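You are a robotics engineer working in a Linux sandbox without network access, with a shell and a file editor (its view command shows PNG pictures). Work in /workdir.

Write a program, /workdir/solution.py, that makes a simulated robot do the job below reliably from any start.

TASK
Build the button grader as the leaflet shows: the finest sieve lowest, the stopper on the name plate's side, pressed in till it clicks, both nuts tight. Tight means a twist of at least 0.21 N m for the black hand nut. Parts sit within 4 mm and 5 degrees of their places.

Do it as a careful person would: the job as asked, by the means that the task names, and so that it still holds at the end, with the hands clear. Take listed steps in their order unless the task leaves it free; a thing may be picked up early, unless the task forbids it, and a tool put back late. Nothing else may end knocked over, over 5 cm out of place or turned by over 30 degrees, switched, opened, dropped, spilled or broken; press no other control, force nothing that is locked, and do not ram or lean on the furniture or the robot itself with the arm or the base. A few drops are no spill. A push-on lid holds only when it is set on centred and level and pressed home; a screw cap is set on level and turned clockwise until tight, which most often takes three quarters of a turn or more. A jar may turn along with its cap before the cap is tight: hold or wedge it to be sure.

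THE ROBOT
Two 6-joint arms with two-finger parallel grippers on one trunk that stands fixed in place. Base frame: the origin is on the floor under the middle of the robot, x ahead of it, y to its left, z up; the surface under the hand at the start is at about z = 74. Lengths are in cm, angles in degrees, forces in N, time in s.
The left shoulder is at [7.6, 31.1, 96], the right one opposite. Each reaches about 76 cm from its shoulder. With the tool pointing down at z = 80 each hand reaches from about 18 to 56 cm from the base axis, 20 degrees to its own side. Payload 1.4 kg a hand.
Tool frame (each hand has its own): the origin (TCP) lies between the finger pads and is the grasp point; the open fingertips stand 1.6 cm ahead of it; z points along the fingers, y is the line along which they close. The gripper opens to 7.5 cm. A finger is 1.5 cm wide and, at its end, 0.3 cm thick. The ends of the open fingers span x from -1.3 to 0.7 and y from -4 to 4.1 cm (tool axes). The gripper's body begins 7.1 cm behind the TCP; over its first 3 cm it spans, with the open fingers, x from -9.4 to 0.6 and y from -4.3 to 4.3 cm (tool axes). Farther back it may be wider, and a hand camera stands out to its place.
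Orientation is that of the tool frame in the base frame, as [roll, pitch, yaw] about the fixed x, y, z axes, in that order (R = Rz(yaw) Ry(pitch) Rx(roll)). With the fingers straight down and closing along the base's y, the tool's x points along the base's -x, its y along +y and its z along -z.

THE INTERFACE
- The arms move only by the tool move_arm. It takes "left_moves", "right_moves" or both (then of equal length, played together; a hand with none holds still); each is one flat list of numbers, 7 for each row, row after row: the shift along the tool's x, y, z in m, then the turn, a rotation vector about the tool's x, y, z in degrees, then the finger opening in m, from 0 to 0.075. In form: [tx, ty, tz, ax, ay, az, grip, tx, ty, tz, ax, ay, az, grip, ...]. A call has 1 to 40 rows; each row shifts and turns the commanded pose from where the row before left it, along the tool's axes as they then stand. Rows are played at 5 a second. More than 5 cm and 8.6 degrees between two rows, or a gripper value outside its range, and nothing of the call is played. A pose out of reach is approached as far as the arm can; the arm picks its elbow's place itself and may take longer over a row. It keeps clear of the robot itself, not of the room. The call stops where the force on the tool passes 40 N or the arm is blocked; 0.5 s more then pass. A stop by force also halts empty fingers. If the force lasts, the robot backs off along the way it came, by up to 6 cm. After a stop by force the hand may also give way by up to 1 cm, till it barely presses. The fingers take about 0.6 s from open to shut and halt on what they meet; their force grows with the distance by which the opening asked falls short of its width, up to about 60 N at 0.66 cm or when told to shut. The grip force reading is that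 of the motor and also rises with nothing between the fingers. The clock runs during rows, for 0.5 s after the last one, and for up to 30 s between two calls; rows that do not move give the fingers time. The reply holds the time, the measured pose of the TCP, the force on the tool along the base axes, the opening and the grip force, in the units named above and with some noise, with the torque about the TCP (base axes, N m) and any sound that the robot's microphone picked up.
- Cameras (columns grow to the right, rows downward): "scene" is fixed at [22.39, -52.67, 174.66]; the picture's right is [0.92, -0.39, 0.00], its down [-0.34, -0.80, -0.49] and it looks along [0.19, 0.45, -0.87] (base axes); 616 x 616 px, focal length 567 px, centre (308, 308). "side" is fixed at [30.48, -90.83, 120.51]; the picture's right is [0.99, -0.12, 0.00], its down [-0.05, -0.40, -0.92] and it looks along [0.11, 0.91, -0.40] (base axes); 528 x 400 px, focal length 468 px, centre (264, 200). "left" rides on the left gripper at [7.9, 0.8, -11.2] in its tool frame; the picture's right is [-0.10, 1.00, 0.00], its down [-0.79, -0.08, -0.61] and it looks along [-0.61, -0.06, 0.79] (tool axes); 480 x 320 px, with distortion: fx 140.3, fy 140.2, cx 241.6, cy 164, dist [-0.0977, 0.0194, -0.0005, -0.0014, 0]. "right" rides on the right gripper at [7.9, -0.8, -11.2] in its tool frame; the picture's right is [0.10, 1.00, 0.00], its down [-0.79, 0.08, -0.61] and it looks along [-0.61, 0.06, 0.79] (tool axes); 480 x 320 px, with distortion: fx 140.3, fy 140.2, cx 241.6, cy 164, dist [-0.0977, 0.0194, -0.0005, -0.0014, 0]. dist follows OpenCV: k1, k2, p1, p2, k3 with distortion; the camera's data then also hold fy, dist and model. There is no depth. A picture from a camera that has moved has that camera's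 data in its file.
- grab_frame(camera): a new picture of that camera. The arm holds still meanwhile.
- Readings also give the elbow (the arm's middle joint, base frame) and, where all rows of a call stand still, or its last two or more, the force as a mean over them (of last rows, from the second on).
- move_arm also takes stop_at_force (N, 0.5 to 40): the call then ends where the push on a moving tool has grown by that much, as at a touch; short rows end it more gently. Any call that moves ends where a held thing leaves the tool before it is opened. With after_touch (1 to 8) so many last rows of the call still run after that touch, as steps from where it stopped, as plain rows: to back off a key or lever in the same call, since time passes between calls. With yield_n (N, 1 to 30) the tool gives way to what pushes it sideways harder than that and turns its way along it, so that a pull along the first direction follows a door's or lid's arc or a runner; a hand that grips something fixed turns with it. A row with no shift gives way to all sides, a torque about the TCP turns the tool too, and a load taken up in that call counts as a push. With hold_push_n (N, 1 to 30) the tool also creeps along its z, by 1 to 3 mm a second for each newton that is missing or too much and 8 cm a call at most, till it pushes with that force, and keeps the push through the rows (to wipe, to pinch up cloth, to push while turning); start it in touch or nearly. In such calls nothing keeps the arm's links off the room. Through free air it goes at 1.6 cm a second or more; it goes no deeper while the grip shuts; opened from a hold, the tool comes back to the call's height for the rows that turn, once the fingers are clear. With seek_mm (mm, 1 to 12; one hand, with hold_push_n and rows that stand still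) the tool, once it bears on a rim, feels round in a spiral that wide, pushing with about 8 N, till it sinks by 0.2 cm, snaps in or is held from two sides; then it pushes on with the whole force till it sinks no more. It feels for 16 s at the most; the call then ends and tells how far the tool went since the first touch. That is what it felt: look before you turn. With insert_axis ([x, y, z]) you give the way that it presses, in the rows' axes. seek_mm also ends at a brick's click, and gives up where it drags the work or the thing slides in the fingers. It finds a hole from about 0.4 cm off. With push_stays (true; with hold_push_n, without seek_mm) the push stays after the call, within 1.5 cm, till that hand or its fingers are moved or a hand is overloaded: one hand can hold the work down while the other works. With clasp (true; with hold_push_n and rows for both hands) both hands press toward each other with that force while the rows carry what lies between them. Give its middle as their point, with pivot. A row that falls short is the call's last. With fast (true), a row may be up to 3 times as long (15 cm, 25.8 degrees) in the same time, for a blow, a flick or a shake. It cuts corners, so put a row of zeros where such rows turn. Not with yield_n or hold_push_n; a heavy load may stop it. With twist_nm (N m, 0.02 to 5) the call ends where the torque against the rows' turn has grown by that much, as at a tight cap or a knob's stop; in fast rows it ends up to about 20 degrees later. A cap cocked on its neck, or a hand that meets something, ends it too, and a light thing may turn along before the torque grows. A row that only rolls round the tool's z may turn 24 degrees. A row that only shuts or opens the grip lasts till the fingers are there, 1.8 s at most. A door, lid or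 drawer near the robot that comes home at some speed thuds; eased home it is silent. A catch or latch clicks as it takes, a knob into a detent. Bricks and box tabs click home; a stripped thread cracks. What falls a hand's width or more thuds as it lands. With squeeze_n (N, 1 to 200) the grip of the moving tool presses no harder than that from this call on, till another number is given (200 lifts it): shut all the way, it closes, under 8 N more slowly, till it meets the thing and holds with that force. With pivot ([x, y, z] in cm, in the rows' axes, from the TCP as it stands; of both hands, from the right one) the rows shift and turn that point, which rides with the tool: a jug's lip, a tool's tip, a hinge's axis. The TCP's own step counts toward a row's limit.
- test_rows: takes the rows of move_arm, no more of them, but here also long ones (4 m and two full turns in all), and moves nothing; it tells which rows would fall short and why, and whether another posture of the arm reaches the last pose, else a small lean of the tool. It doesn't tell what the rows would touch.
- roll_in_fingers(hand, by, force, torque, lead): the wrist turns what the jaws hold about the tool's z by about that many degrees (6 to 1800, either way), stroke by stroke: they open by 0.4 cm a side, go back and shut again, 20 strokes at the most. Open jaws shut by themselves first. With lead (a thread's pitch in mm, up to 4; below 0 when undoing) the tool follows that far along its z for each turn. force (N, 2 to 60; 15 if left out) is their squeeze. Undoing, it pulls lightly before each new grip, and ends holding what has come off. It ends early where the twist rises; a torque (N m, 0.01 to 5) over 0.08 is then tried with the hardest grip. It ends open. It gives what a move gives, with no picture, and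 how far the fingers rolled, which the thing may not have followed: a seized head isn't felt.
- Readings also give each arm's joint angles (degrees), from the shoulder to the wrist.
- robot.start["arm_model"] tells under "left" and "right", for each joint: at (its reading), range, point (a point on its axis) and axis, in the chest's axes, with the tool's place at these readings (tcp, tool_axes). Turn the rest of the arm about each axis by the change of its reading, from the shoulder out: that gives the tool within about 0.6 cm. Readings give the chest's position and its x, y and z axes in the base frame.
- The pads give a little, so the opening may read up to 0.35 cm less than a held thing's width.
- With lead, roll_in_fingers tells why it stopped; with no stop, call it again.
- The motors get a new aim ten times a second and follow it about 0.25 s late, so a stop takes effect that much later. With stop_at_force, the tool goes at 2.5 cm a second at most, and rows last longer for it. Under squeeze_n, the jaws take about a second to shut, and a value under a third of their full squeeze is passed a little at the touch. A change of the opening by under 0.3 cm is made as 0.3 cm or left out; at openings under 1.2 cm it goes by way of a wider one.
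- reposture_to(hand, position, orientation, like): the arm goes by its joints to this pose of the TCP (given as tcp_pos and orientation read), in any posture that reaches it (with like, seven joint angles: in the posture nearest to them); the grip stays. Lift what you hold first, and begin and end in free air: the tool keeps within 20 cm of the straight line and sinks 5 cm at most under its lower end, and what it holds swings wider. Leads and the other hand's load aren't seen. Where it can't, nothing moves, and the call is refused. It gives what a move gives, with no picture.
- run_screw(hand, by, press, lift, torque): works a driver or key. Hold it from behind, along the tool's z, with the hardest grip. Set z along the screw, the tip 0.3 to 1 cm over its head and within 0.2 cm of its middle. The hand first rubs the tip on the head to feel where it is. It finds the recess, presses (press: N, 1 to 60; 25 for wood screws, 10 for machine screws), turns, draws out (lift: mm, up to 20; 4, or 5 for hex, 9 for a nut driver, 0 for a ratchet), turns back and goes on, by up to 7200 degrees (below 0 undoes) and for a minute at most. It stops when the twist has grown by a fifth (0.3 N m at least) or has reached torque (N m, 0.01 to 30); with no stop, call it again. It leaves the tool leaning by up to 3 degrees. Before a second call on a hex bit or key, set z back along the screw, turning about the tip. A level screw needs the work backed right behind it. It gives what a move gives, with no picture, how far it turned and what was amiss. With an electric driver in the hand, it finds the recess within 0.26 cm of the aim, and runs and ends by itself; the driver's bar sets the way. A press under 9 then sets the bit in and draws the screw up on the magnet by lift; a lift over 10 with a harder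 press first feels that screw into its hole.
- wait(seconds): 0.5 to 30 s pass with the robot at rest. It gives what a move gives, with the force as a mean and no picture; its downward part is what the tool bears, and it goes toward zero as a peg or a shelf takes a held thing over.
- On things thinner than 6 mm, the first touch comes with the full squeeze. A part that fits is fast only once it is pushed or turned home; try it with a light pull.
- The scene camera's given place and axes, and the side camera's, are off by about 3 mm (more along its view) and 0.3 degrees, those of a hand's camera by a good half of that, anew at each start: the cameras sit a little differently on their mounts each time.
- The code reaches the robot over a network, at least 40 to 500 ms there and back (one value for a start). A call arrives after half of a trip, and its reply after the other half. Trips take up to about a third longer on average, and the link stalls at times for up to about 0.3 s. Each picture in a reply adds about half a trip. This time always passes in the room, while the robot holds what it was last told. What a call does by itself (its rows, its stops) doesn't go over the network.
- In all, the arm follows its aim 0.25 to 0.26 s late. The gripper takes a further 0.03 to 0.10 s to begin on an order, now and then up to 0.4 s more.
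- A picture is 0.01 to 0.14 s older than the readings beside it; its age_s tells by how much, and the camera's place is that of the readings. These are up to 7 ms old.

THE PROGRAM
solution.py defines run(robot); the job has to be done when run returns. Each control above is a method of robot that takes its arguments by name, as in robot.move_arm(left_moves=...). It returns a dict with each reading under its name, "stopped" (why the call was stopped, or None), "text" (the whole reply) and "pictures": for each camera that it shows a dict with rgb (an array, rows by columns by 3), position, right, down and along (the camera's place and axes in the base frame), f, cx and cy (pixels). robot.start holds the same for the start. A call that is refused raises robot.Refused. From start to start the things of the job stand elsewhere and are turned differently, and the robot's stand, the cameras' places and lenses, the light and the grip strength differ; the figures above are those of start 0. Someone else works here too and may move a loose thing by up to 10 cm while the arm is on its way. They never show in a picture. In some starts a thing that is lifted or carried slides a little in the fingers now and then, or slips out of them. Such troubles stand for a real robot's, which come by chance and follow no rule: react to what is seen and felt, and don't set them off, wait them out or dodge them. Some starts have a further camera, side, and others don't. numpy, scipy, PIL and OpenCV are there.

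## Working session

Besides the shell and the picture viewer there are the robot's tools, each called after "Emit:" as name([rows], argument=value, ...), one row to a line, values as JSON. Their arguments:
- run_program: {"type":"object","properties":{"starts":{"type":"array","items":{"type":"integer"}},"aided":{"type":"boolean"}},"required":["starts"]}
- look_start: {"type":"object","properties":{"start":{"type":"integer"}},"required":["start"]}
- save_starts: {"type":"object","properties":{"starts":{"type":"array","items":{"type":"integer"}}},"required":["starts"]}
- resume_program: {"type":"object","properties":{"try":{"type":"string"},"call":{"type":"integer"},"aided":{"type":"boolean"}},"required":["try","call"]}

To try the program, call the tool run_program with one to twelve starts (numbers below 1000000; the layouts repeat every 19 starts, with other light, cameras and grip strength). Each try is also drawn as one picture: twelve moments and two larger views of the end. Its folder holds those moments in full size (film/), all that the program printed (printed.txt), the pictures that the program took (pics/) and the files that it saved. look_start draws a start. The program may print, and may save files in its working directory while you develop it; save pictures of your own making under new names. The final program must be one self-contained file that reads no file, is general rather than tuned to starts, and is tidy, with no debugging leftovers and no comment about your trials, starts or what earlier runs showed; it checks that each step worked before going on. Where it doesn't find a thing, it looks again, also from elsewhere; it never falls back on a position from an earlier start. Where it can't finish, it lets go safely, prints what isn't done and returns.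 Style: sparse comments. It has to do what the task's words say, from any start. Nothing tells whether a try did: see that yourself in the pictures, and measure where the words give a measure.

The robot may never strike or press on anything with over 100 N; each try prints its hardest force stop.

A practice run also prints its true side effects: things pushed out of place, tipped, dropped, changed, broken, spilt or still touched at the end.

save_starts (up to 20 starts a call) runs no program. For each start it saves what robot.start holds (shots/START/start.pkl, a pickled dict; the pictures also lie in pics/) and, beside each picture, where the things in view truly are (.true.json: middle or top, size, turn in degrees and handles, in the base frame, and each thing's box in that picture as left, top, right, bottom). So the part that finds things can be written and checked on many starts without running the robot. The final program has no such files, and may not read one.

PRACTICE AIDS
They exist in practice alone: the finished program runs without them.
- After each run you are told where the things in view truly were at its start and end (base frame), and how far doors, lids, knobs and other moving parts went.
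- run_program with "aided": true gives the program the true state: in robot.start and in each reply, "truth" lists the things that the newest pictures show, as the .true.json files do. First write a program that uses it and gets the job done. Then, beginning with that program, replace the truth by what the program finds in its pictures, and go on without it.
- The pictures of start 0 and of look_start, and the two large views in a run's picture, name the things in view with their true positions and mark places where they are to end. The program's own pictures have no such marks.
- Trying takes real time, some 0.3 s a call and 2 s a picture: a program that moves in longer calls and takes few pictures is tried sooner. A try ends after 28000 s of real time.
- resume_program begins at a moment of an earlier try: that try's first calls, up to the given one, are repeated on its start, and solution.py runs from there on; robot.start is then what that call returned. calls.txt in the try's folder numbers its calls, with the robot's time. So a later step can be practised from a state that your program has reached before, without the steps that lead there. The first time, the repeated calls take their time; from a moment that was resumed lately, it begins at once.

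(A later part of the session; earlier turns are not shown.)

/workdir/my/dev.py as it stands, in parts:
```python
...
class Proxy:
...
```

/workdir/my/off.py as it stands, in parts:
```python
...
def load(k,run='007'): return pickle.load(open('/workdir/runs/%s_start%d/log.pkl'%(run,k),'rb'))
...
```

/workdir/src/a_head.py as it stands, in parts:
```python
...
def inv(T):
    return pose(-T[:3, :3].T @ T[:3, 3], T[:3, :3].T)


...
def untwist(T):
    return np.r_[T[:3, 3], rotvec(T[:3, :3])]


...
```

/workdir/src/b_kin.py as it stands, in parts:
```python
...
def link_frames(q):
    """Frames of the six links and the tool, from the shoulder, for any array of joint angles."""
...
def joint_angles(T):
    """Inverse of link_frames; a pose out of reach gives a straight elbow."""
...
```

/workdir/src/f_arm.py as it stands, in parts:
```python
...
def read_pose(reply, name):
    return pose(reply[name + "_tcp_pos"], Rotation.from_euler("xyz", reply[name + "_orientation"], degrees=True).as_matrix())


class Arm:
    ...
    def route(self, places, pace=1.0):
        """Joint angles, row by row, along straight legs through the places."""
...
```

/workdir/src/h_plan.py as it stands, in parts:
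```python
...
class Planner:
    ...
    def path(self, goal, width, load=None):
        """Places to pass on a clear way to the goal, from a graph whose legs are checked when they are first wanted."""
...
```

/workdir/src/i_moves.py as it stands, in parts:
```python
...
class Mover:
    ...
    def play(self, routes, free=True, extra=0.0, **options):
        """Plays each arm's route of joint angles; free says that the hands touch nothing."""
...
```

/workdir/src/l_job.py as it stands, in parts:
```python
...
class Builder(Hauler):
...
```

```bash
cd /workdir && cat src/j_parts.py src/k_base.py
```

```text
# ---------------------------------------------------------------- picking and placing

SEATS = [(kind, pose((0, 0, 3.3 + PITCH * k))) for k, kind in enumerate(TRAYS)] \
    + [("lid", pose((0, 0, 18.3))), ("stopper", pose((0, HOLE_Y, 18.85))), ("bar", pose((0, 0, ROD_SHOULDER)))] \
    + [(kind, pose((s * ROD_X, 0, z))) for kind, z in (("buffer", 22.7), ("nut", 23.7)) for s in (1, -1)]
# Heights over its seat: where a part that is out of line is stopped, and below which it has surely entered.
ENTRY = dict(dict.fromkeys(TRAYS + ("lid",), (0.5, 0.25)), stopper=(0.8, 0.6), bar=(3.2, 2.85), buffer=(2.0, 1.65), nut=(1.0, 0.84))
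TRIALS = [(0, 0), (0, 0), (1, 0), (-1, 0), (0, 1), (0, -1), (1.7, 1), (-1.7, -1), (-1.7, 1), (1.7, -1)]
HOVER = 4.5
Move = collections.namedtuple("Move", "cost arm pick place")


def spread(thing, shift, lean, turn, height=None):
    return np.array([shift, shift, shift if height is None else height, lean, lean, turn * (thing.shape.radius > 3)])


def seen(support, least=0.3):
    wanted, got = support
    return got > least * wanted + 1


def gap_under(thing, G):
    """How far the highest part of a thing is over its place."""
    off = inv(G) @ thing.W
    return off[2, 3] + np.abs(off[2, :2]) @ thing.shape.high[:2] * (thing.shape.radius > 3)


def best_move(picks, places):
    moves = [Move(picks[key][0] + places[key][0], key[0], picks[key][1], places[key][1]) for key in picks if key in places]
    return min(moves, key=lambda move: move.cost, default=Move(np.inf, None, None, None))


class Handler(Mover):
    def __init__(self, robot):
        super().__init__(robot)
        self.base, self.built = None, []

    @property
    def loose(self):
        return [thing for thing in self.world.things if thing.parent is None and thing is not self.base]

    def goal(self, kind, seat):
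        """A part's seat, shifted toward the middle of the part that it nests in."""
        under = [thing for thing in self.built if thing.kind in TRAYS + ("lid",)]
        if not under or kind not in TRAYS + ("lid", "stopper"):
            return self.base.W @ seat
        share, T = 1.0 if kind == "stopper" else 0.7, under[-1].T
        return self.base.W @ flat(*share * T[:2, 3], 0, share * yaw_of(T)) @ seat

    def options(self, kind, W, things, rise=HOVER, turning=False):
        """The ways in which either hand can hold a thing at W."""
        found = {}
        for arm in self.arms.values():
            planner = Planner(self.world, arm, things, False)
            costs = planner.stroke_costs(W, rise) if turning else planner.grasp_costs(kind, W, rise)
            found.update({(arm, family): entry for family, entry in costs.items()})
        return found

    def seat_options(self, kind, G, things):
        if kind == "stopper":
            things = [Body(thing.W, kind="handle") if thing.kind == "lid" else thing for thing in things]
        return self.options(kind, G, things, ENTRY[kind][0] + 1.0, kind == "nut")

    def others(self, thing):
        return [other for other in self.world.things if other is not thing]

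    def spots(self, thing, things, count):
        """Free places on the table, most of them where both hands reach."""
        planner, random, found = Planner(self.world, self.arms["left"], things, False), np.random.default_rng(len(self.built)), []
        for attempt in range(1500):
            centre = thing.W[:2, 3] if attempt % 3 == 2 else (36, 0)
            W = flat(*random.normal(centre, np.array([7, 12]) * (1 + attempt / 500)), TABLE, random.uniform(0, 360))
            if 22 < W[0, 3] < 62 and planner.clear(thing.kind, W):
                found.append(W)
                if len(found) == count:
                    break
        return found

    def best_detour(self, thing, picks, places, later=(), keep_free=()):
        """The best place at which to set a thing down on its way, with the move that takes it there."""
        things, best = self.others(thing), (np.inf, None, None)
        for k, W in enumerate(self.spots(thing, things + list(keep_free), 40)):
            here = self.options(thing.kind, W, things + list(later))
            first = best_move(picks, here)
            onward = best_move(here, places).cost if places else min((entry[0] for entry in here.values()), default=np.inf)
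            cost = first.cost + min(onward, 40 + 0.3 * norm(W[:2, 3] - (36, 0)))
            if cost < best[0]:
                best = (cost, first, W)
            if k >= 12 and best[0] < min(entry[0] for entry in picks.values()) + 12:
                break
        return best

    def sight(self, arm, thing, sigma, *cameras):
        """Measures a thing anew; returns its support."""
        self.belief.loosen(thing, sigma)
        return self.world.look(arm.name, *cameras)[1][thing]

    def lose(self, thing, why):
        self.world.things.remove(thing)
        raise Trouble(f"the {thing.kind} {why}")

    def pick(self, thing, move):
        """Takes a thing, whose axes are first renamed to suit the grasp at its goal."""
        arm, grasp, world = move.arm, move.place, self.world
        world.hang(thing, None, thing.W @ move.pick.T @ inv(grasp.T), spread(thing, 0.15, 0.1, 0.6, 0.02))
        self.rest(world.other(arm))
        self.travel(arm, raised(thing.W @ grasp.T, HOVER), grasp.opening)
        for height in (2.3, 0):
            if not seen(self.sight(arm, thing, spread(thing, 0.05, 0, 0.2, 0))):
                self.lose(thing, "is not where it was")
            self.reach(arm, raised(thing.W @ grasp.T, height), 0.12 + 0.04 * height)
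        self.grip(arm, 0, 6 if thing.kind == "buffer" else 200)
        if abs(arm.width - grasp.width) > 0.4:
            self.lose(thing, "was not gripped")
        self.sight(arm, thing, spread(thing, 0.15, 0.15, 1.8, 0.015))
        world.hang(thing, arm.hand, thing.W, spread(thing, 0.06, 1.0, 0.7))
        arm.held = thing
        self.slide(arm, raised(arm.hand.W, HOVER - 0.5), 0.5)
        self.check_hold(arm)

    def check_hold(self, arm, *cameras):
        thing = arm.held
        support = self.sight(arm, thing, spread(thing, 0.03, 0.3, 0.2), *cameras)
        if arm.width < 0.4:
            arm.held = None
            self.lose(thing, "has slipped out")
        return support

    def carry(self, arm, G, height):
        self.travel(arm, raised(G, height) @ inv(arm.held.T))
        self.check_hold(arm)

    def let_go(self, arm, parent):
        thing = arm.held
        self.grip(arm, min(arm.width + 1.7, 7.5))
        arm.held = None
        self.world.hang(thing, parent, thing.W, spread(thing, 0.08, 0.6, 0.8))

    def withdraw(self, arm, height=3.2):
        self.slide(arm, raised(arm.hand.W, height), 0.5)

    def set_down(self, arm, W):
        thing = arm.held
        self.carry(arm, W, 3)
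        self.reach(arm, raised(W, 0.7) @ inv(thing.T), 0.25)
        self.slide(arm, raised(W, -0.15) @ inv(thing.T), 0.2, False)
        self.let_go(arm, None)
        self.world.hang(thing, None, flat(*thing.W[:2, 3], TABLE, yaw_of(thing.W)), spread(thing, 0.2, 0.1, 1.5, 0.02))
        self.withdraw(arm)
        if not seen(self.sight(arm, thing, np.zeros(6))):
            self.lose(thing, "did not stay where it was set down")

    def fetch(self, kind, seat):
        """Takes a part so that it can go to its seat, setting it down on the way where the grip has to change."""
        G = self.goal(kind, seat)
        for detours in range(4):
            parts = [thing for thing in self.loose if thing.kind == kind]
            places = self.seat_options(kind, G, self.others(parts[0]))
            if not places:
                raise Trouble(f"no hand reaches the seat of the {kind}")
            picks = {thing: self.options(kind, thing.W, self.others(thing)) for thing in parts}
            thing = min(parts, key=lambda part: (best_move(picks[part], places).cost, -len(picks[part])))
            if not picks[thing]:
                raise Trouble(f"no hand reaches the {kind}")
            move = best_move(picks[thing], places)
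            least = sum(min(entry[0] for entry in found.values()) for found in (picks[thing], places))
            if move.cost > least + 5 + 4 * detours:
                cost, first, W = self.best_detour(thing, picks[thing], places)
                if cost + 3 < move.cost:
                    self.pick(thing, first)
                    self.set_down(first.arm, W)
                    continue
            if move.arm:
                self.pick(thing, move)
                return move.arm
        raise Trouble(f"found no way to bring the {kind} to its seat")

    def enter(self, arm, seat):
        """Lines the held part up in free air and lowers it; where it lands on a rim, lifts it and tries close by."""
        thing = arm.held
        blocked, entered = ENTRY[thing.kind]

        def aim(height, offset):
            return raised(self.goal(thing.kind, seat), height) @ flat(*offset, 0) @ inv(thing.T)

        self.carry(arm, self.goal(thing.kind, seat), blocked + 1.0)
        for trial in TRIALS:
            offset = np.array(trial) * (0.11 if thing.shape.radius > 3 else 0.15)
            for _ in range(3):
                self.reach(arm, aim(blocked + 0.5, offset), 0.07)
                self.check_hold(arm)
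                off = untwist(inv(aim(blocked + 0.5, offset) @ thing.T) @ thing.W)
                if norm(off[:2]) < 0.11 and abs(off[2]) < 0.3:
                    break
            self.slide(arm, aim(entered - 0.45, offset), 0.15, False)
            self.check_hold(arm)
            if gap_under(thing, self.goal(thing.kind, seat)) < entered:
                return
            self.slide(arm, aim(blocked + 0.9, offset), 0.3, False)
        raise Trouble(f"the {thing.kind} would not go in")

    def seated(self, arm, thing, seat):
        support = self.sight(arm, thing, spread(thing, 0.03, 0.2, 0.2))
        G = self.goal(thing.kind, seat)
        off = inv(G) @ thing.W
        turned = thing.shape.radius > 3 and abs(yaw_of(off)) > 3
        return seen(support, 0.3 if thing.kind != "buffer" else 0.05) and gap_under(thing, G) < 0.25 and norm(off[:2, 3]) < 0.35 and not turned


# ---------------------------------------------------------------- drawing the base near

GYRATION = 10.0
PULLS = np.array([(s, length * np.cos(a), length * np.sin(a)) for s in (1, -1) for length in (4, 8)
                  for a in np.radians(np.arange(0, 360, 30))])
# Heading off the line toward the other rod, and tilt, of a hand that takes a rod low down.
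ROD_GRASPS = np.array(list(itertools.product(range(-66, 67, 22), (63, 72))), float)
ROD_HEIGHT = 8.5


def flats(B):
    """Poses on the table from an array of x, y and yaw."""
    return tool_poses(np.stack(np.broadcast_arrays(B[..., 0], B[..., 1], TABLE, B[..., 2], 0, 0), -1)) * (-1, 1, -1, 1)


def dragged(B, pulls, steps=4):
    """The places that a base slides through while one of its rods is pulled."""
    way = [B]
    for _ in range(steps):
        turn = np.radians(way[-1][..., 2])
        lever = ROD_X * pulls[..., :1] * np.stack([-np.sin(turn), np.cos(turn)], -1)
        step = pulls[..., 1:] / steps
        spin = (lever * step).sum(-1, keepdims=True) / (GYRATION ** 2 + ROD_X ** 2)
        way.append(way[-1] + np.concatenate([step - spin * lever, np.degrees(spin)], -1))
    return np.stack(np.broadcast_arrays(*way), -2)


def rod_grasps(B, end):
    """Tool poses that hold the rod at one end of a base."""
    B, end = B[..., None, :], np.asarray(end)[..., None]
    turn = np.radians(B[..., 2])
    return tool_poses(np.stack(np.broadcast_arrays(
        B[..., 0] + end * ROD_X * np.cos(turn), B[..., 1] + end * ROD_X * np.sin(turn), TABLE + ROD_HEIGHT,
        B[..., 2] + 90 + 90 * end + ROD_GRASPS[:, 0], ROD_GRASPS[:, 1], 0), -1))


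def intrusion(B, P):
    """How deep the deepest of the points lies inside each base's outline."""
    W = flats(B)
    local = np.einsum("...ni,...ij->...nj", P[:, :2] - W[..., None, :2, 3], W[..., :2, :2])
    return (SHAPES["base"].high[:2] - np.abs(local)).min(-1).max(-1)


class Hauler(Handler):
    def top_cost(self, B):
        """How awkward the bar and the nuts would be with the base at each place."""
        W, arms = flats(B), self.arms.values()
        options = [grasp for grasp in grasps("bar") if grasp.family[0] in (10, 20, 30, 40) and grasp.family[1] in (-2, 0)]
        T = raised(W, ROD_SHOULDER + 4.2)[:, None] @ np.array([grasp.T for grasp in options])
        q = np.array([arm.rough_angles(T) for arm in arms])
        bar = 6 * shortfall(slack(q), 0, 14) + np.square(q[..., 4:] / (55, 100)).sum(-1) + [grasp.cost for grasp in options]
        cost = np.minimum(bar.min((0, 2)), 12) + 0.06 * np.abs(B[:, 1] - np.median([thing.W[1, 3] for thing in self.loose]))
        for end in (1, -1):
            rod = W[:, :2, 3] + end * ROD_X * W[:, :2, 0]
            away = np.min([norm(rod - arm.origin[:2, 3]) for arm in arms], 0)
            cost += np.clip(away - 43, 0, 4) ** 2 / 8 + np.maximum(away - 47, 0) + np.maximum(33 - away, 0)
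        return cost

    def plan_pulls(self, banned):
        """A beam search for the pulls that bring the base well within reach; returns them with the places passed."""
        start = np.array([*self.base.W[:2, 3], yaw_of(self.base.W)])
        outline = np.array([(x, y, 0, 1) for x in (-11.5, -4, 4, 11.5) for y in (-7, 0, 7)]).T
        parts = [apply(thing.W, thing.shape.points[thing.shape.rank < 20 / len(thing.shape.rank)]) for thing in self.loose]
        B, effort, hits, pulls = start[None], np.zeros(1), np.zeros((1, len(parts)), bool), np.zeros((1, 0), int)
        best = (self.top_cost(B)[0] - 1, pulls[0])
        for level in range(6):
            before, pull = np.divmod(np.arange(len(B) * len(PULLS)), len(PULLS))
            way = dragged(B[before], PULLS[pull])[:, ::2]
            margin = lookup(self.world.table, np.swapaxes(flats(way) @ outline, -1, -2)).min(-1)
            T = rod_grasps(way[:, ::2], PULLS[pull, :1])
            ease = np.max([slack(arm.rough_angles(T)).min(1) for arm in self.arms.values()], (0, 2))
            keep = (margin[:, 1:].min(1) >= np.minimum(margin[:, 0], 3)) & (ease > 4) & ~(np.isin(pull, banned) & (level == 0))
            if not keep.any():
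                break
            before, pull, way = before[keep], pull[keep], way[keep]
            hits = hits[before] | np.array([intrusion(way[:, 1:], P).max(1) > -1.5 for P in parts]).T
            B, pulls = way[:, -1], np.c_[pulls[before], pull]
            effort = effort[before] + 0.3 + 0.03 * norm(PULLS[pull, 1:]) + shortfall(ease[keep], 3, 12)
            total = self.top_cost(B) + effort + 0.8 * hits.sum(1)
            order = np.argsort(total)
            order = order[np.sort(np.unique((B[order] / (2.5, 2.5, 12)).round(), axis=0, return_index=True)[1])[:30]]
            if total[order[0]] < best[0]:
                best = (total[order[0]], pulls[order[0]])
            B, effort, hits, pulls = B[order], effort[order], hits[order], pulls[order]
        places = [start]
        for pull in best[1]:
            places += list(dragged(places[-1], PULLS[pull])[1:])
        return best[1], np.array(places)

    def stand_ins(self, B):
        base = Body(flats(B), kind="base")
        return [base] + [Body(thing.T, base, thing.kind) for thing in self.built]

    def pull(self, pull, way):
        """Takes a rod low down and draws it; returns False where no hand can."""
        ends = rod_grasps(way[[0, -1]], pull[0])
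        back = ends[0].copy()
        back[:, :2, 3] -= 4.5 * unit(back[:, :2, 2])
        costs = {arm: Planner(self.world, arm, neighbour=False).pose_costs(3.4, ends[0], back)
                 + Planner(self.world, arm, self.loose, False).pose_costs(3.4, ends[1]) for arm in self.arms.values()}
        arm = min(costs, key=lambda arm: costs[arm].min())
        k, base = costs[arm].argmin(), self.base
        if np.isinf(costs[arm][k]):
            return False
        grasp, ready = inv(base.W) @ ends[0][k], inv(base.W) @ back[k]
        self.rest(self.world.other(arm))
        self.travel(arm, base.W @ ready, 3.4)
        if not seen(self.sight(arm, base, spread(base, 0.05, 0, 0.2, 0))):
            raise Trouble("the base is not where it was")
        self.reach(arm, base.W @ ready, 0.3)
        self.reach(arm, base.W @ grasp, 0.2)
        self.grip(arm, 0, 35)
        if abs(arm.width - 1.35) > 0.4:
            raise Trouble("the rod was not gripped")
        for B in way[1:]:
            self.slide(arm, flats(B) @ grasp, 0.25, False)
            W = arm.hand.W @ inv(grasp)
            rod = apply(W, (pull[0] * ROD_X, 0, ROD_HEIGHT))[:2] - apply(base.W, (pull[0] * ROD_X, 0, 0))[:2]
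            now = dragged(np.array([*base.W[:2, 3], yaw_of(base.W)]), np.r_[pull[0], rod])[-1]
            self.world.hang(base, None, flats(now), spread(base, 0.4, 0.15, 3, 0.02))
            self.world.look(arm.name, "scene")
        self.slide(arm, arm.hand.W, 0.25, False)
        self.grip(arm, 3.4)
        self.slide(arm, shifted(arm.hand.W, np.r_[-4.5 * unit(arm.hand.W[:2, 2]), 0]))
        if not seen(self.sight(arm, base, spread(base, 0.2, 0.05, 1, 0), "scene")):
            raise Trouble("lost sight of the base")
        return True

    def draw_near(self):
        """Walks the base, rod by rod, to where the hands can work on its top; parts in the way are set aside first."""
        banned = []
        for _ in range(30):
            pulls, way = self.plan_pulls(banned)
            if not len(pulls):
                return
            near = [thing for thing in self.loose if intrusion(way[1:5], apply(thing.W, thing.shape.points)).max() > -1.2]
            if near:
                thing = near[0]
                picks, later = self.options(thing.kind, thing.W, self.others(thing)), self.stand_ins(way[-1])
                seat = next(seat for kind, seat in SEATS[len(self.built):] if kind == thing.kind)
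                places = self.seat_options(thing.kind, later[0].W @ seat, later) if thing.kind == "bar" else {}
                _, move, W = self.best_detour(thing, picks, places, later, [Body(flats(B), kind="base") for B in way]) \
                    if picks else (0, None, None)
                if move:
                    self.pick(thing, move)
                    self.set_down(move.arm, W)
                    continue
            banned = [] if not near and self.pull(PULLS[pulls[0]], way[:5]) else banned + [pulls[0]]
```

```bash
cd /workdir && cat src/l_job.py my/dev.py my/dev2.py my/r1.py my/r2.py my/off.py my/show.py mk.sh
```

```text
# ---------------------------------------------------------------- the job

THREAD = 0.125
TIGHT = 0.45


class Builder(Hauler):
    def press_stopper(self, arm, seat):
        thing = arm.held
        T = self.goal("stopper", seat) @ inv(thing.T)
        for push in (6, 12, 18, 24, 30, 34):
            self.play({arm: [arm.angles(T)] * 2}, False, arm.lead_for(push))
            self.check_hold(arm)
        self.play({arm: [arm.angles(T)] * 2}, False)

    def turn(self, arm, nut, grasp, start, end, step=7, sink=0.0, free=False, **options):
        angles = np.linspace(start, end, int(abs(end - start) / step) + 2)[1:]
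        self.play({arm: [arm.angles(raised(nut.W, -sink) @ flat(0, 0, 0, a) @ grasp) for a in angles]}, free, **options)

    def screw(self, arm, seat):
        """Starts the nut that the hand holds on its rod, runs it down stroke by stroke and tightens it."""
        nut, G = arm.held, self.goal("nut", seat)
        held = inv(nut.T)
        T = G @ flat(0, 0, gap_under(nut, G), yaw_of(inv(G) @ nut.W))
        for sweep in range(0, 120, 10):
            if slack(arm.angles(T @ flat(0, 0, 0, -sweep - 10) @ held)) < 3:
                break
        self.turn(arm, Body(T), held, 0, -sweep, 5, 0.25)
        self.let_go(arm, self.base)
        self.world.hang(nut, self.base, G @ flat(0, 0, gap_under(nut, G)), spread(nut, 0.03, 0.3, 0, 0.06))
        self.run_down(arm, nut, seat)

    def run_down(self, arm, nut, seat):
        G = self.goal("nut", seat)
        strokes = Planner(self.world, arm, self.others(nut)).stroke_costs(nut.W, 0.3)
        _, grasp, sweep = min(strokes.values(), key=lambda entry: entry[0])
        self.withdraw(arm, 2)
        self.travel(arm, raised(nut.W @ grasp.T, 2), 4.4)
        turned, first = 0, gap_under(nut, G)
        for stroke in range(int(3600 / sweep)):
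            if stroke % 3 == 0:
                self.belief.loosen(self.base, spread(self.base, 0.03, 0, 0.15, 0))
                if not seen(self.sight(arm, nut, spread(nut, 0, 0, 0, 0.04))):
                    self.lose(nut, "is not on its rod")
            self.reach(arm, nut.W @ grasp.T, 0.15)
            self.grip(arm, 0)
            self.turn(arm, nut, grasp.T, 0, -sweep, sink=0.1, twist_nm=0.25)
            at = float(np.clip(wrap(yaw_of(inv(nut.W) @ arm.hand.W @ inv(grasp.T))), -sweep, 0))
            while self.reply["stopped"] or arm.torque[2] > 0.22:
                if arm.torque[2] > TIGHT or at < -sweep:
                    break
                for _ in range(3):
                    self.turn(arm, nut, grasp.T, at, at - 3, 1.5)
                    self.play({arm: []}, False)
                    at -= 3
                    if arm.torque[2] > 0.22:
                        break
            tight = arm.torque[2] > TIGHT
            nut.T = raised(nut.T, THREAD * at / 360)
            turned -= at
            self.turn(arm, nut, grasp.T, at, at + 2 * tight)
            self.grip(arm, 4.4)
            if tight:
                self.withdraw(arm, 2)
                return
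            self.turn(arm, nut, grasp.T, at, 0, free=True)
        raise Trouble("the nut did not come tight")

    def install(self, kind, seat):
        arm = self.fetch(kind, seat)
        thing = arm.held
        self.enter(arm, seat)
        if kind == "nut":
            self.screw(arm, seat)
        else:
            if kind == "stopper":
                self.press_stopper(arm, seat)
            elif kind in ("bar", "buffer"):
                self.slide(arm, raised(self.goal(kind, seat), -0.15) @ inv(thing.T), 0.3, False)
                self.check_hold(arm)
            self.let_go(arm, self.base)
            self.withdraw(arm)
        if not self.seated(arm, thing, seat):
            self.world.hang(thing, None, thing.W, spread(thing, 0.1, 1, 1))
            raise Trouble(f"the {kind} does not sit in its place")
        self.built.append(thing)

    def find_missing(self):
        """Looks, from ever more places, till all things are known."""
        world = self.world

        def missing():
            return [kind for kind, count in KIT.items() if len(world.all(kind)) < count]

        if missing():
            world.look("scene", *HANDS)
            world.search(missing(), 5)
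        for place, arm in itertools.product(SURVEY, self.arms.values()):
            if not missing():
                return
            self.rest(world.other(arm))
            self.travel(arm, tool_poses(mirrored(arm, place)))
            world.look(arm.name, "scene")
            world.search(missing(), 4)
        if missing():
            raise Trouble("cannot find: " + ", ".join(missing()))

    def recover(self):
        """Empties the hands."""
        for arm in self.arms.values():
            thing = arm.held
            if thing and arm.width > 0.4:
                spots = self.spots(thing, self.others(thing), 30)
                T = np.array(spots) @ inv(thing.T)
                costs = Planner(self.world, arm).pose_costs(arm.width + 1.7, T, raised(T, 3))
                self.set_down(arm, spots[costs.argmin()])
            elif thing:
                arm.held = None
                self.world.things.remove(thing)
            if arm.grip < 2.5:
                self.grip(arm, min(arm.width + 2.5, 7.5))

    def step(self):
        kind, seat = SEATS[len(self.built)]
        self.find_missing()
        self.base = self.world.all("base")[0]
        if kind == "lid":
            self.draw_near()
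        self.install(kind, seat)

    def build(self):
        self.survey()
        while len(self.built) < len(SEATS):
            self.step()

# ---- dev hooks
import pickle, time, traceback, os
np.set_printoptions(precision=2,suppress=True,linewidth=200)
LOG=open('log.txt','a',buffering=1);T0=time.time();CALLS=[0]
def say(*a): print('%4.0f #%d'%(time.time()-T0,CALLS[0]),*a,file=LOG)
def draw(e,k=2):
    im=cv2.resize(e.view.rgb[:,:,::-1].astype(np.uint8),None,fx=k,fy=k,interpolation=cv2.INTER_CUBIC)
    if len(e.owner):
        W=np.array([b.W for b in e.bodies])[e.owner];uv=e.view.project(np.einsum('nij,nj->ni',W[:,:3,:3],e.local)+W[:,:3,3])
        for u,h in zip(uv,e.match): cv2.circle(im,tuple(int(round(((x+.5)*k-.5)*16)) for x in u),10,(0,255,0) if h>.5 else (0,255,255) if h>.15 else (0,0,255),-1,cv2.LINE_AA,4)
    return im
NAME={'grader base':'base','white catch pan':'white','wooden lid':'lid','cross bar':'bar','rubber buffer':'buffer','orange stopper':'stopper','black hand nut':'nut'}
class Proxy:
    def __init__(s,r): s.r=r;s.start=r.start;s.Refused=r.Refused;s.truth=None
    def __getattr__(s,n):
        f=getattr(s.r,n)
        def g(**k):
            CALLS[0]+=1;o=f(**k)
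            if o.get('truth'): s.truth=o['truth']
            if o.get('stopped'): say('STOPPED',o['stopped'])
            for l in o.get('text','').split('\n'):
                if n!='grab_frame' and not l.startswith(('clock','left_','right_','chest','left joints','right joints')): say('TEXT',l)
            return o
        return g
_look=World.look
def look(s,*n,**k):
    r=_look(s,*n,**k)
    if s.things and s.table is not None:
        for name,e in zip(n,s.belief.edges): cv2.imwrite('o%04d_%s.jpg'%(CALLS[0],name),draw(e),[cv2.IMWRITE_JPEG_QUALITY,88])
    return r
World.look=look
def true_rel(m,kind,near=None):
    """true centre of a thing in the true base's frame, yaw against the base, tilt"""
    tr=m.robot.truth or [];T=[t for t in tr if NAME.get(t['name'],t['name'].split()[0])==kind and 'box' not in t['name']]
    b=[t for t in tr if t['name']=='grader base']
    if b: m.tb=flat(*b[0]['centre'][:2],TABLE,b[0]['yaw'])
    if not T or not hasattr(m,'tb'): return None
    t=min(T,key=lambda t:norm(np.array(t['centre'])-near)) if near is not None else T[0]
    return apply(inv(m.tb),t['centre']),round(wrap(t['yaw']-yaw_of(m.tb)),1),t.get('tilt')
def save_state(m,name):
    r=m.robot;m.robot=m.world.robot=None;v=m.world.views;m.world.views=v[-2:];e=m.belief.edges;m.belief.edges=None
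    ids={id(s):k for k,s in SHAPES.items()}
    class P(pickle.Pickler):
        def persistent_id(s,o):
            if id(o) in ids: return ('shape',ids[id(o)])
            if isinstance(o,type) and globals().get(o.__name__) is o and o.__module__==Body.__module__: return ('class',o.__name__)
        def reducer_override(s,o):
            if type(o).__module__==Body.__module__ and not isinstance(o,(type,tuple)) and hasattr(o,'__dict__'): return (object.__new__,(type(o),),o.__dict__)
            return NotImplemented
    try: P(open(name+'.pkl','wb')).dump((CALLS[0],m.__dict__))
    except Exception as x: say('save failed',x)
    m.robot=m.world.robot=r;m.world.views=v;m.belief.edges=e;say('STATE',name)
def load_state(cls,robot,path):
    class U(pickle.Unpickler):
        def persistent_load(s,p): return SHAPES[p[1]] if p[0]=='shape' else globals()[p[1]]
    m=object.__new__(cls);CALLS[0],d=U(open(path,'rb')).load();m.__dict__.update(d);m.robot=m.world.robot=robot
    return m
def wrapm(cls,name,before=None,after=None):
    f=getattr(cls,name)
    def g(s,*a,**k):
        if before: before(s,*a,**k)
        r=f(s,*a,**k)
        if after: after(s,r,*a,**k)
        return r
    setattr(cls,name,g)
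def xy(T): return np.r_[T[:2,3],yaw_of(T)].round(1)
def tr(s,th):
    t=true_rel(s,th.kind,th.W[:3,3]+(0,0,th.shape.middle[2]))
    return '' if t is None else 'TRUE %s %s %s'%(t[0]-(0,0,th.shape.middle[2]),t[1],t[2])
def a_sight(s,r,arm,th,sigma,*c):
    rel=untwist(inv(s.base.W)@th.W) if th is not s.base else xy(th.W)
    say('  sight',th.kind,r.round(),'rel',rel,tr(s,th) if th is not s.base else xy(getattr(s,'tb',np.eye(4))),'hand' if arm.held is th else '', untwist(s.T0@th.T) if arm.held is th and hasattr(s,'T0') else '')
    if th is s.base: true_rel(s,'base')
wrapm(Handler,'sight',None,a_sight)
def b_pick(s,th,m): s.T0=m.place.T;say('pick',th.kind,xy(th.W),m.arm.name,'%.1f'%m.cost,m.pick.family)
wrapm(Handler,'pick',b_pick)
wrapm(Handler,'set_down',lambda s,a,W:say('set_down',xy(W)))
wrapm(Handler,'enter',lambda s,a,W:say('enter'),lambda s,r,a,W:(say('entered'),save_state(s,'in%d'%len(s.built))))
wrapm(Handler,'let_go',lambda s,a,p:say('let_go'))
wrapm(Handler,'best_detour',None,lambda s,r,*a:say('detour',a[0].kind,'%.1f'%r[0]))
wrapm(Hauler,'plan_pulls',None,lambda s,r,b:say('pulls',PULLS[r[0]].round().tolist(),r[1][0],r[1][-1],s.top_cost(r[1][[0,-1]])))
wrapm(Hauler,'pull',None,lambda s,r,p,w:say('pulled',r,'wanted',w[-1],'got',xy(s.base.W)))
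wrapm(Builder,'step',lambda s:(save_state(s,'step%d'%len(s.built)),say('==',SEATS[len(s.built)][0])))
wrapm(Builder,'turn',None,lambda s,r,a,n,g,x,y,*p,**k:k.get('free') or say('  turn %.0f %.0f'%(x,y),a.torque,'lag',a.lag-a.bias,'h %.2f'%(n.W[2,3]-97.7)))
wrapm(Mover,'grip',None,lambda s,r,a,o,*k:o or say('  width',a.width))
KP=[]
def a_play(s,r,routes,*a,**k):
    for arm in routes:
        if s.reply['stopped']: continue
        M=arm.linkage.motion()[:,:6];P=arm.hand.W[:3,3];v=M[:3].T+np.cross(M[3:].T,P)
        F=np.array(s.reply[arm.name+'_contact_force']);KP.append(np.r_[arm.lag,np.degrees(v@F/100+M[3:].T@arm.torque),F,arm.torque])
wrapm(Mover,'play',None,a_play)
def finish(m):
    np.save('kp.npy',np.array(KP))
def run(robot):
    m=Builder(Proxy(robot))
    try: m.build()
    except Exception: say(traceback.format_exc());print(traceback.format_exc()[-300:])
    finish(m)
def a_look(s,r,*n,**k):
    if 'scene' in n:
        t={x['name'].split()[0]:x for x in s.robot.truth if 'box' not in x['name']};b=t['grader'];W=flat(*b['centre'][:2],TABLE,b['yaw'])
        say('stack',b['centre'],b['yaw'],b.get('tilt'),*[apply(inv(W),t[k]['centre'])[:2] for k in TRAYS if k in t],*[a.lag for a in s.arms.values() if a.grip==0])
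wrapm(World,'look',None,a_look)
def run(robot):
    m=load_state(Builder,Proxy(robot),'/workdir/runs/015_start16/step6.pkl')
    try: m.world.look('scene');m.draw_near()
    except Exception: say(traceback.format_exc());print(traceback.format_exc()[-300:])
import pickle,time,sys,glob,json
for f in sorted(glob.glob('/workdir/src/*.py')): exec(compile(open(f).read(),f,'exec'))
np.set_printoptions(precision=2,suppress=True,linewidth=170)
NAME={'grader base':'base','white catch pan':'white','wooden lid':'lid','cross bar':'bar','rubber buffer':'buffer','orange stopper':'stopper','black hand nut':'nut'}
def true_things(truths):
    o={}
    for truth in truths:
      for t in truth:
        k=NAME.get(t['name'],t['name'].split()[0])
        if k in SHAPES and 'box' not in t['name']: o[(k,tuple(t['centre']))]=Body(flat(*t['centre'][:2],TABLE,t['yaw']),None,k)
    return list(o.values())
def draw(e,k=2):
    im=cv2.resize(e.view.rgb[:,:,::-1].astype(np.uint8),None,fx=k,fy=k,interpolation=cv2.INTER_CUBIC)
    if len(e.owner):
      W=np.array([b.W for b in e.bodies])[e.owner];uv=e.view.project(np.einsum('nij,nj->ni',W[:,:3,:3],e.local)+W[:,:3,3])
      for u,h in zip(uv,e.match):
        cv2.circle(im,tuple(int(round(((x+.5)*k-.5)*16)) for x in u),12,(0,255,0) if h>.5 else (0,255,255) if h>.15 else (0,0,255),-1,cv2.LINE_AA,4)
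    return im
def load(k,run='007'): return pickle.load(open('/workdir/runs/%s_start%d/log.pkl'%(run,k),'rb'))
def truth_builder(k):
    class Rb: start=pickle.load(open('/workdir/shots/%d/start.pkl'%k,'rb'))
    m=Builder(Rb);w=m.world;tr=[json.load(open(f)) for f in glob.glob('/workdir/shots/%d/pics/*.true.json'%k)]
    w.things=true_things([t if isinstance(t,list) else t['things'] for t in tr])
    for b in w.things: w.belief.reset(b,FLAT)
    m.base=w.all('base')[0]
    return m
def load_state(path):
    class U(pickle.Unpickler):
        def persistent_load(s,p): return SHAPES[p[1]] if p[0]=='shape' else globals()[p[1]]
    m=object.__new__(Builder);n,d=U(open(path,'rb')).load();m.__dict__.update(d)
    return m
def xy(T): return np.r_[T[:2,3],yaw_of(T)].round(1)
import sys,cv2,numpy as np
# usage: show.py out scale cols files...
out,k,cols=sys.argv[1],float(sys.argv[2]),int(sys.argv[3])
ims=[]
for f in sys.argv[4:]:
    box=None
    if ':' in f: f,b=f.split(':');box=list(map(int,b.split(',')))
    im=cv2.imread(f)
    if box: im=im[box[1]:box[3],box[0]:box[2]]
    im=cv2.resize(im,None,fx=k,fy=k,interpolation=cv2.INTER_CUBIC if k>=1 else cv2.INTER_AREA)
    cv2.putText(im,f.split('/')[-1][:-4],(4,16),0,.55,(0,255,255),1);ims.append(im)
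H=max(i.shape[0] for i in ims);W=max(i.shape[1] for i in ims)
rows=(len(ims)+cols-1)//cols
c=np.zeros((H*rows,W*cols,3),np.uint8)
for n,i in enumerate(ims): c[n//cols*H:n//cols*H+i.shape[0],n%cols*W:n%cols*W+i.shape[1]]=i
cv2.imwrite(out,c)
#!/bin/sh
cat src/*.py my/dev.py my/dev2.py "$@" > solution.py
```

View /workdir/start0/pics/000_scene.png

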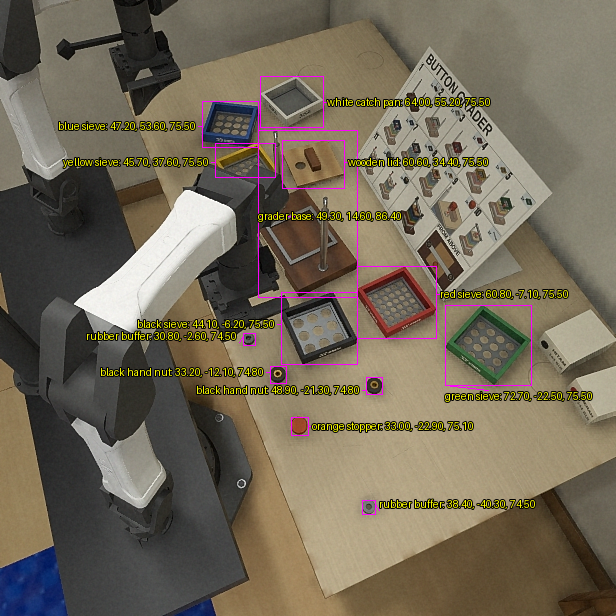

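```bash
cd /workdir && cat > my/e6.py <<'EOF'
def run(robot):
    m=Builder(Proxy(robot));out={}
    arm=m.arms['left']
    def go(q,n=1,still=1):
        rows=[];q0=joint_angles(inv(arm.origin)@arm.command)
        for k in range(n):
            T=arm.origin@link_frames(q0+(q-q0)*(k+1)/n)[-1];s=untwist(inv(arm.command)@T);rows.append([*s[:3]/100,*s[3:],.075]);arm.command=T
        rows+=[[0]*6+[.075]]*still
        r=m.robot.move_arm(left_moves=np.ravel(rows).tolist())
        return np.r_[q,joint_angles(inv(arm.origin)@read_pose(r,'left')),r['clock'],r['left_contact_force'],r['left_torque']]
    for name,place in (('near',(30,42,92,10,12,0)),('far',(58,40,104,5,40,0))):
        m.play({arm:arm.route([np.array(place,float)])})
        q=joint_angles(inv(arm.origin)@arm.command);L=[]
        for d,cnt in ((.1,20),(-.1,26),(.1,26),(-.3,9),(.3,9),(0,4)):
            for k in range(cnt):
                q=q+d;L.append(go(q,1,0))
        for d in (-3,3,-2,2,-1.6,1.6,-1.3,1.3):
            for n in (1,6):
                q=q+d;L.append(go(q,n,0));L.append(go(q,1,2));q=q-d;L.append(go(q,n,0));L.append(go(q,1,2))
        out[name]=np.array(L)
    np.savez('steps.npz',**out)
EOF
./mk.sh my/e6.py
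```

```text
(no output)
```

Emit:
run_program(starts=[7], aided=true)

```text
start 7: the program crashed; ended at 84 s after 96 calls; force stops 0; side effects: none; picture: runs/017_start7/film.png
truly, at the start (base frame, cm): grader base middle [53.4, 6.1, 86.4], turned -95.0 degrees; white catch pan middle [74.3, 44.9, 75.5], turned -162.0 degrees; red sieve middle [45.9, -27.4, 75.5], turned -113.0 degrees; yellow sieve middle [42.8, 28.0, 75.5], turned -88.0 degrees; green sieve middle [71.6, -32.3, 75.5], turned 110.0 degrees; blue sieve middle [45.1, 47.7, 75.5], turned -3.0 degrees; black sieve middle [35.7, -8.0, 75.5], turned -30.0 degrees; wooden lid middle [58.7, 31.8, 75.5], turned -92.0 degrees; cross bar middle [31.7, 22.8, 74.6], turned -97.0 degrees; rubber buffer middle [43.4, -45.6, 74.5], turned 180.0 degrees; rubber buffer middle [64.2, -18.0, 74.5], turned 89.0 degrees; orange stopper middle [38.5, 13.2, 75.1], turned -122.0 degrees; black hand nut middle [33.4, 5.9, 74.8], turned 8.0 degrees; black hand nut middle [57.3, -32.1, 74.8], turned 16.0 degrees
truly, at the end (base frame, cm): grader base middle [53.4, 6.1, 86.4], turned -95.0 degrees; white catch pan middle [74.3, 44.9, 75.5], turned -162.0 degrees; red sieve middle [45.9, -27.4, 75.5], turned -113.0 degrees; yellow sieve middle [42.8, 28.0, 75.5], turned -88.0 degrees; green sieve middle [71.6, -32.3, 75.5], turned 110.0 degrees; blue sieve middle [45.1, 47.7, 75.5], turned -3.0 degrees; black sieve middle [35.7, -8.0, 75.5], turned -30.0 degrees; wooden lid middle [58.7, 31.8, 75.5], turned -92.0 degrees; cross bar middle [31.7, 22.8, 74.6], turned -97.0 degrees; rubber buffer middle [43.4, -45.6, 74.5], turned 180.0 degrees; rubber buffer middle [64.2, -18.0, 74.5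], turned 89.0 degrees; orange stopper middle [38.5, 13.2, 75.1], turned -122.0 degrees; black hand nut middle [33.4, 5.9, 74.8], turned 8.0 degrees; black hand nut middle [57.3, -32.1, 74.8], turned 16.0 degrees
Traceback (most recent call last):
  File "solution.py", line 1717, in run
    q=q+d;L.append(go(q,n,0));L.append(go(q,1,2));q=q-d;L.append(go(q,n,0));L.append(go(q,1,2))
                   ~~^^^^^^^
  File "solution.py", line 1707, in go
    r=m.robot.move_arm(left_moves=np.ravel(rows).tolist())
  File "solution.py", line 1622, in g
    CALLS[0]+=1;o=f(**k)
                  ~^^^^^
Refused: row 1 steps farther than a row can; nothing moved
```

```bash
cd /workdir && sed -i 's/for n in (1,6):/for n in (2,8):/' my/e6.py && ./mk.sh my/e6.py
```

```text
(no output)
```

Emit:
run_program(starts=[7], aided=true)

```text
start 7: the program ran to its end; ended at 358 s after 318 calls; force stops 0; side effects: none; picture: runs/018_start7/film.png
truly, at the start (base frame, cm): grader base middle [53.4, 6.1, 86.4], turned -95.0 degrees; white catch pan middle [74.3, 44.9, 75.5], turned -162.0 degrees; red sieve middle [45.9, -27.4, 75.5], turned -113.0 degrees; yellow sieve middle [42.8, 28.0, 75.5], turned -88.0 degrees; green sieve middle [71.6, -32.3, 75.5], turned 110.0 degrees; blue sieve middle [45.1, 47.7, 75.5], turned -3.0 degrees; black sieve middle [35.7, -8.0, 75.5], turned -30.0 degrees; wooden lid middle [58.7, 31.8, 75.5], turned -92.0 degrees; cross bar middle [31.7, 22.8, 74.6], turned -97.0 degrees; rubber buffer middle [43.4, -45.6, 74.5], turned 180.0 degrees; rubber buffer middle [64.2, -18.0, 74.5], turned 89.0 degrees; orange stopper middle [38.5, 13.2, 75.1], turned -122.0 degrees; black hand nut middle [33.4, 5.9, 74.8], turned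 8.0 degrees; black hand nut middle [57.3, -32.1, 74.8], turned 16.0 degrees
truly, at the end (base frame, cm): grader base middle [53.4, 6.1, 86.4], turned -95.0 degrees; white catch pan middle [74.3, 44.9, 75.5], turned -162.0 degrees; red sieve middle [45.9, -27.4, 75.5], turned -113.0 degrees; yellow sieve middle [42.8, 28.0, 75.5], turned -88.0 degrees; green sieve middle [71.6, -32.3, 75.5], turned 110.0 degrees; blue sieve middle [45.1, 47.7, 75.5], turned -3.0 degrees; black sieve middle [35.7, -8.0, 75.5], turned -30.0 degrees; wooden lid middle [58.7, 31.8, 75.5], turned -92.0 degrees; cross bar middle [31.7, 22.8, 74.6], turned -97.0 degrees; rubber buffer middle [43.4, -45.6, 74.5], turned 180.0 degrees; rubber buffer middle [64.2, -18.0, 74.5], turned 89.0 degrees; orange stopper middle [38.5, 13.2, 75.1], turned -122.0 degrees; black hand nut middle [33.4, 5.9, 74.8], turned 8.0 degrees; black hand nut middle [57.3, -32.1, 74.8], turned 16.0 degrees; leaflet middle [81.1, 7.7, 87.3], turned -76.0 degrees
```

```bash
cd /workdir && cat > my/plot.py <<'EOF'
import numpy as np,cv2
COL=[(200,0,0),(0,0,220),(0,150,0),(0,140,200),(150,0,150),(90,90,90)]
def panel(series,w=420,h=300,title='',xr=None,yr=None,lines=True):
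    im=np.full((h,w,3),255,np.uint8)
    X=np.concatenate([s[0] for s in series]);Y=np.concatenate([s[1] for s in series])
    x0,x1=xr or (X.min(),X.max());y0,y1=yr or (Y.min(),Y.max())
    x1+=1e-9;y1+=1e-9
    f=lambda x,y:(int(45+(x-x0)/(x1-x0)*(w-55)),int(h-22-(y-y0)/(y1-y0)*(h-42)))
    def ticks(a,b):
        s=10**np.floor(np.log10((b-a)/4));s*=[1,2,5,10][int(np.argmax(np.array([1,2,5,10])*s>=(b-a)/7))]
        return np.arange(np.ceil(a/s),np.floor(b/s)+1)*s
    for t in ticks(x0,x1): cv2.line(im,f(t,y0),f(t,y1),(225,225,225));cv2.putText(im,'%g'%round(t,6),(f(t,y0)[0]-10,h-6),0,.38,(0,0,0))
    for t in ticks(y0,y1): cv2.line(im,f(x0,t),f(x1,t),(225,225,225));cv2.putText(im,'%g'%round(t,6),(2,f(x0,t)[1]+4),0,.38,(0,0,0))
    for k,(x,y) in enumerate(series):
        P=[f(a,b) for a,b in zip(x,y)]
        if lines:
            for a,b in zip(P,P[1:]): cv2.line(im,a,b,COL[k%6],1,cv2.LINE_AA)
        for p in P: cv2.circle(im,p,2,COL[k%6],-1)
    cv2.putText(im,title,(50,13),0,.45,(0,0,0));return im
def sheet(ims,cols,out):
    ims=ims+[np.full_like(ims[0],255)]*(-len(ims)%cols)
    cv2.imwrite(out,np.vstack([np.hstack(ims[k:k+cols]) for k in range(0,len(ims),cols)]))
EOF
python3 - <<'EOF'
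import sys;sys.path.insert(0,'my')
from plot import *
d=np.load('runs/018_start7/steps.npz');ims=[]
for j in range(6):
    ims.append(panel([(d[n][:94,j]-d[n][0,j],d[n][:94,6+j]-d[n][0,j]) for n in ('near','far')],title='joint %d'%(j+1)))
sheet(ims,3,'my/p.png')
np.set_printoptions(precision=2,suppress=True,linewidth=200)
for n in ('near','far'):
    L=d[n][94:]
    print(n,d[n][0,:6])
    for k in range(0,len(L),4):
        print('%5.1f'%(L[k,0]-L[k+2,0]),2 if k%8==0 else 8,L[k,:6]-L[k,6:12],'creep',np.abs(L[k+1,6:12]-L[k,6:12]).max().round(2),'back',L[k+2,:6]-L[k+2,6:12])
EOF
```

```text
near [ 26.38   0.54 117.43  50.53  -3.34  16.19]
 -3.0 2 [-0.6  -0.93 -0.64 -0.36 -0.25 -0.58] creep 0.11 back [0.31 0.42 0.35 0.47 0.21 0.15]
 -3.0 8 [-0.41 -0.52 -0.63 -0.59 -0.24 -0.38] creep 0.19 back [0.16 0.38 0.44 0.09 0.23 0.  ]
  3.0 2 [ 0.08  0.35  1.07 -0.13  0.39  0.1 ] creep 0.14 back [-0.49 -0.67 -0.31 -0.65 -0.35 -0.63]
  3.0 8 [0.16 0.49 0.26 0.11 0.13 0.18] creep 0.13 back [-0.35 -0.75 -0.26 -0.52 -0.32 -0.49]
 -2.0 2 [-0.42 -0.5  -0.62 -0.61 -0.44 -0.34] creep 0.04 back [0.27 0.5  0.47 0.26 0.22 0.12]
 -2.0 8 [-0.23 -0.45 -0.44 -0.41 -0.48 -0.53] creep 0.09 back [0.34 0.63 0.38 0.04 0.14 0.28]
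  2.0 2 [0.45 0.33 0.51 0.19 0.32 0.46] creep 0.06 back [-0.35 -0.83 -0.23 -0.78 -0.34 -0.3 ]
  2.0 8 [ 0.22  0.41  0.72 -0.06  0.23  0.13] creep 0.13 back [-0.32 -0.82 -0.15 -0.85 -0.41 -0.66]
 -1.6 2 [-0.33 -0.47 -0.62 -0.65 -0.55 -0.31] creep 0.13 back [ 0.05  0.54  0.92 -0.07  0.38  0.1 ]
 -1.6 8 [-0.27 -0.49 -0.45 -0.61 -0.14 -0.55] creep 0.02 back [0.27 0.33 0.52 0.05 0.29 0.3 ]
  1.6 2 [0.31 0.66 0.36 0.1  0.16 0.43] creep 0.07 back [-0.54 -0.83 -0.22 -0.93 -0.26 -0.49]
  1.6 8 [0.02 0.82 0.34 0.08 0.42 0.24] creep 0.02 back [-0.15 -0.5  -0.55 -0.64 -0.49 -0.39]
 -1.3 2 [-0.36 -0.51 -0.45 -0.79 -0.35 -0.58] creep 0.02 back [0.25 0.55 0.25 0.19 0.34 0.19]
 -1.3 8 [-0.07 -0.57 -0.38 -0.66 -0.44 -0.38] creep 0.04 back [ 0.43  0.39  0.59  0.13 -0.06  0.37]
  1.3 2 [0.34 0.39 0.48 0.29 0.17 0.37] creep 0.06 back [-0.33 -0.78 -0.34 -0.66 -0.21 -0.37]
  1.3 8 [0.32 0.52 0.44 0.06 0.32 0.55] creep 0.05 back [-0.17 -0.77 -0.24 -0.68 -0.49 -0.41]
far [11.46 35.26 51.76 53.98 -4.46  4.82]
 -3.0 2 [-0.29 -0.85 -1.62  0.02 -0.29 -0.55] creep 0.7 back [ 0.4   1.76 -0.74  1.24  0.2   0.49]
 -3.0 8 [-0.16 -0.36 -1.08  0.22 -0.56 -0.52] creep 0.05 back [ 0.24  0.38  0.   -0.15  0.26  0.37]
  3.0 2 [ 0.15  1.56 -1.14  1.14  0.43  0.6 ] creep 0.09 back [-0.32 -0.56 -1.36 -0.49 -0.25 -0.48]
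  3.0 8 [ 0.13  0.81 -0.29  0.26  0.4   0.34] creep 0.42 back [-0.35 -0.96 -1.05 -0.18 -0.31 -0.66]
 -2.0 2 [-0.33 -0.48 -1.51  0.32 -0.57 -0.58] creep 0.13 back [ 0.    1.2  -0.42  1.23  0.61  0.14]
 -2.0 8 [-0.37 -0.66 -0.93 -0.21 -0.25 -0.62] creep 0.12 back [ 0.21  0.77 -0.51  0.47  0.4   0.13]
  2.0 2 [ 0.04  0.71 -0.05  0.41  0.66  0.15] creep 0.12 back [-0.35 -1.07 -0.87 -0.47 -0.39 -0.24]
  2.0 8 [ 0.07  1.   -1.    0.89  0.46  0.26] creep 0.05 back [-0.5  -0.97 -0.97 -0.39 -0.1  -0.54]
 -1.6 2 [-0.41 -1.09 -0.38 -0.6  -0.26 -0.36] creep 0.08 back [0.14 0.33 0.28 0.62 0.45 0.03]
 -1.6 8 [-0.29 -1.07 -0.27 -0.49 -0.6  -0.4 ] creep 0.11 back [ 0.11  0.79 -0.2   0.63  0.45  0.17]
  1.6 2 [ 0.2   1.22 -0.54  1.08  0.35  0.22] creep 0.79 back [-0.56 -0.64 -0.29 -0.34 -0.43 -0.68]
  1.6 8 [ 0.12  0.86 -0.82  0.91  0.33  0.18] creep 0.05 back [-0.31 -0.76 -0.99 -0.22 -0.56 -0.35]
 -1.3 2 [-0.28 -0.76 -1.2  -0.18 -0.41 -0.34] creep 0.04 back [ 0.27  0.36 -0.07  0.65  0.29  0.2 ]
 -1.3 8 [-0.38 -0.7  -1.13  0.11 -0.43 -0.64] creep 0.42 back [ 0.26  0.59 -0.4   0.54  0.3   0.42]
  1.3 2 [0.2  0.92 0.19 0.59 0.37 0.34] creep 0.14 back [-0.47 -0.4  -0.96 -0.15 -0.11 -0.45]
  1.3 8 [ 0.08  0.58 -0.27  0.68  0.49  0.09] creep 0.01 back [-0.33 -0.7  -1.   -0.28 -0.45 -0.37]
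```

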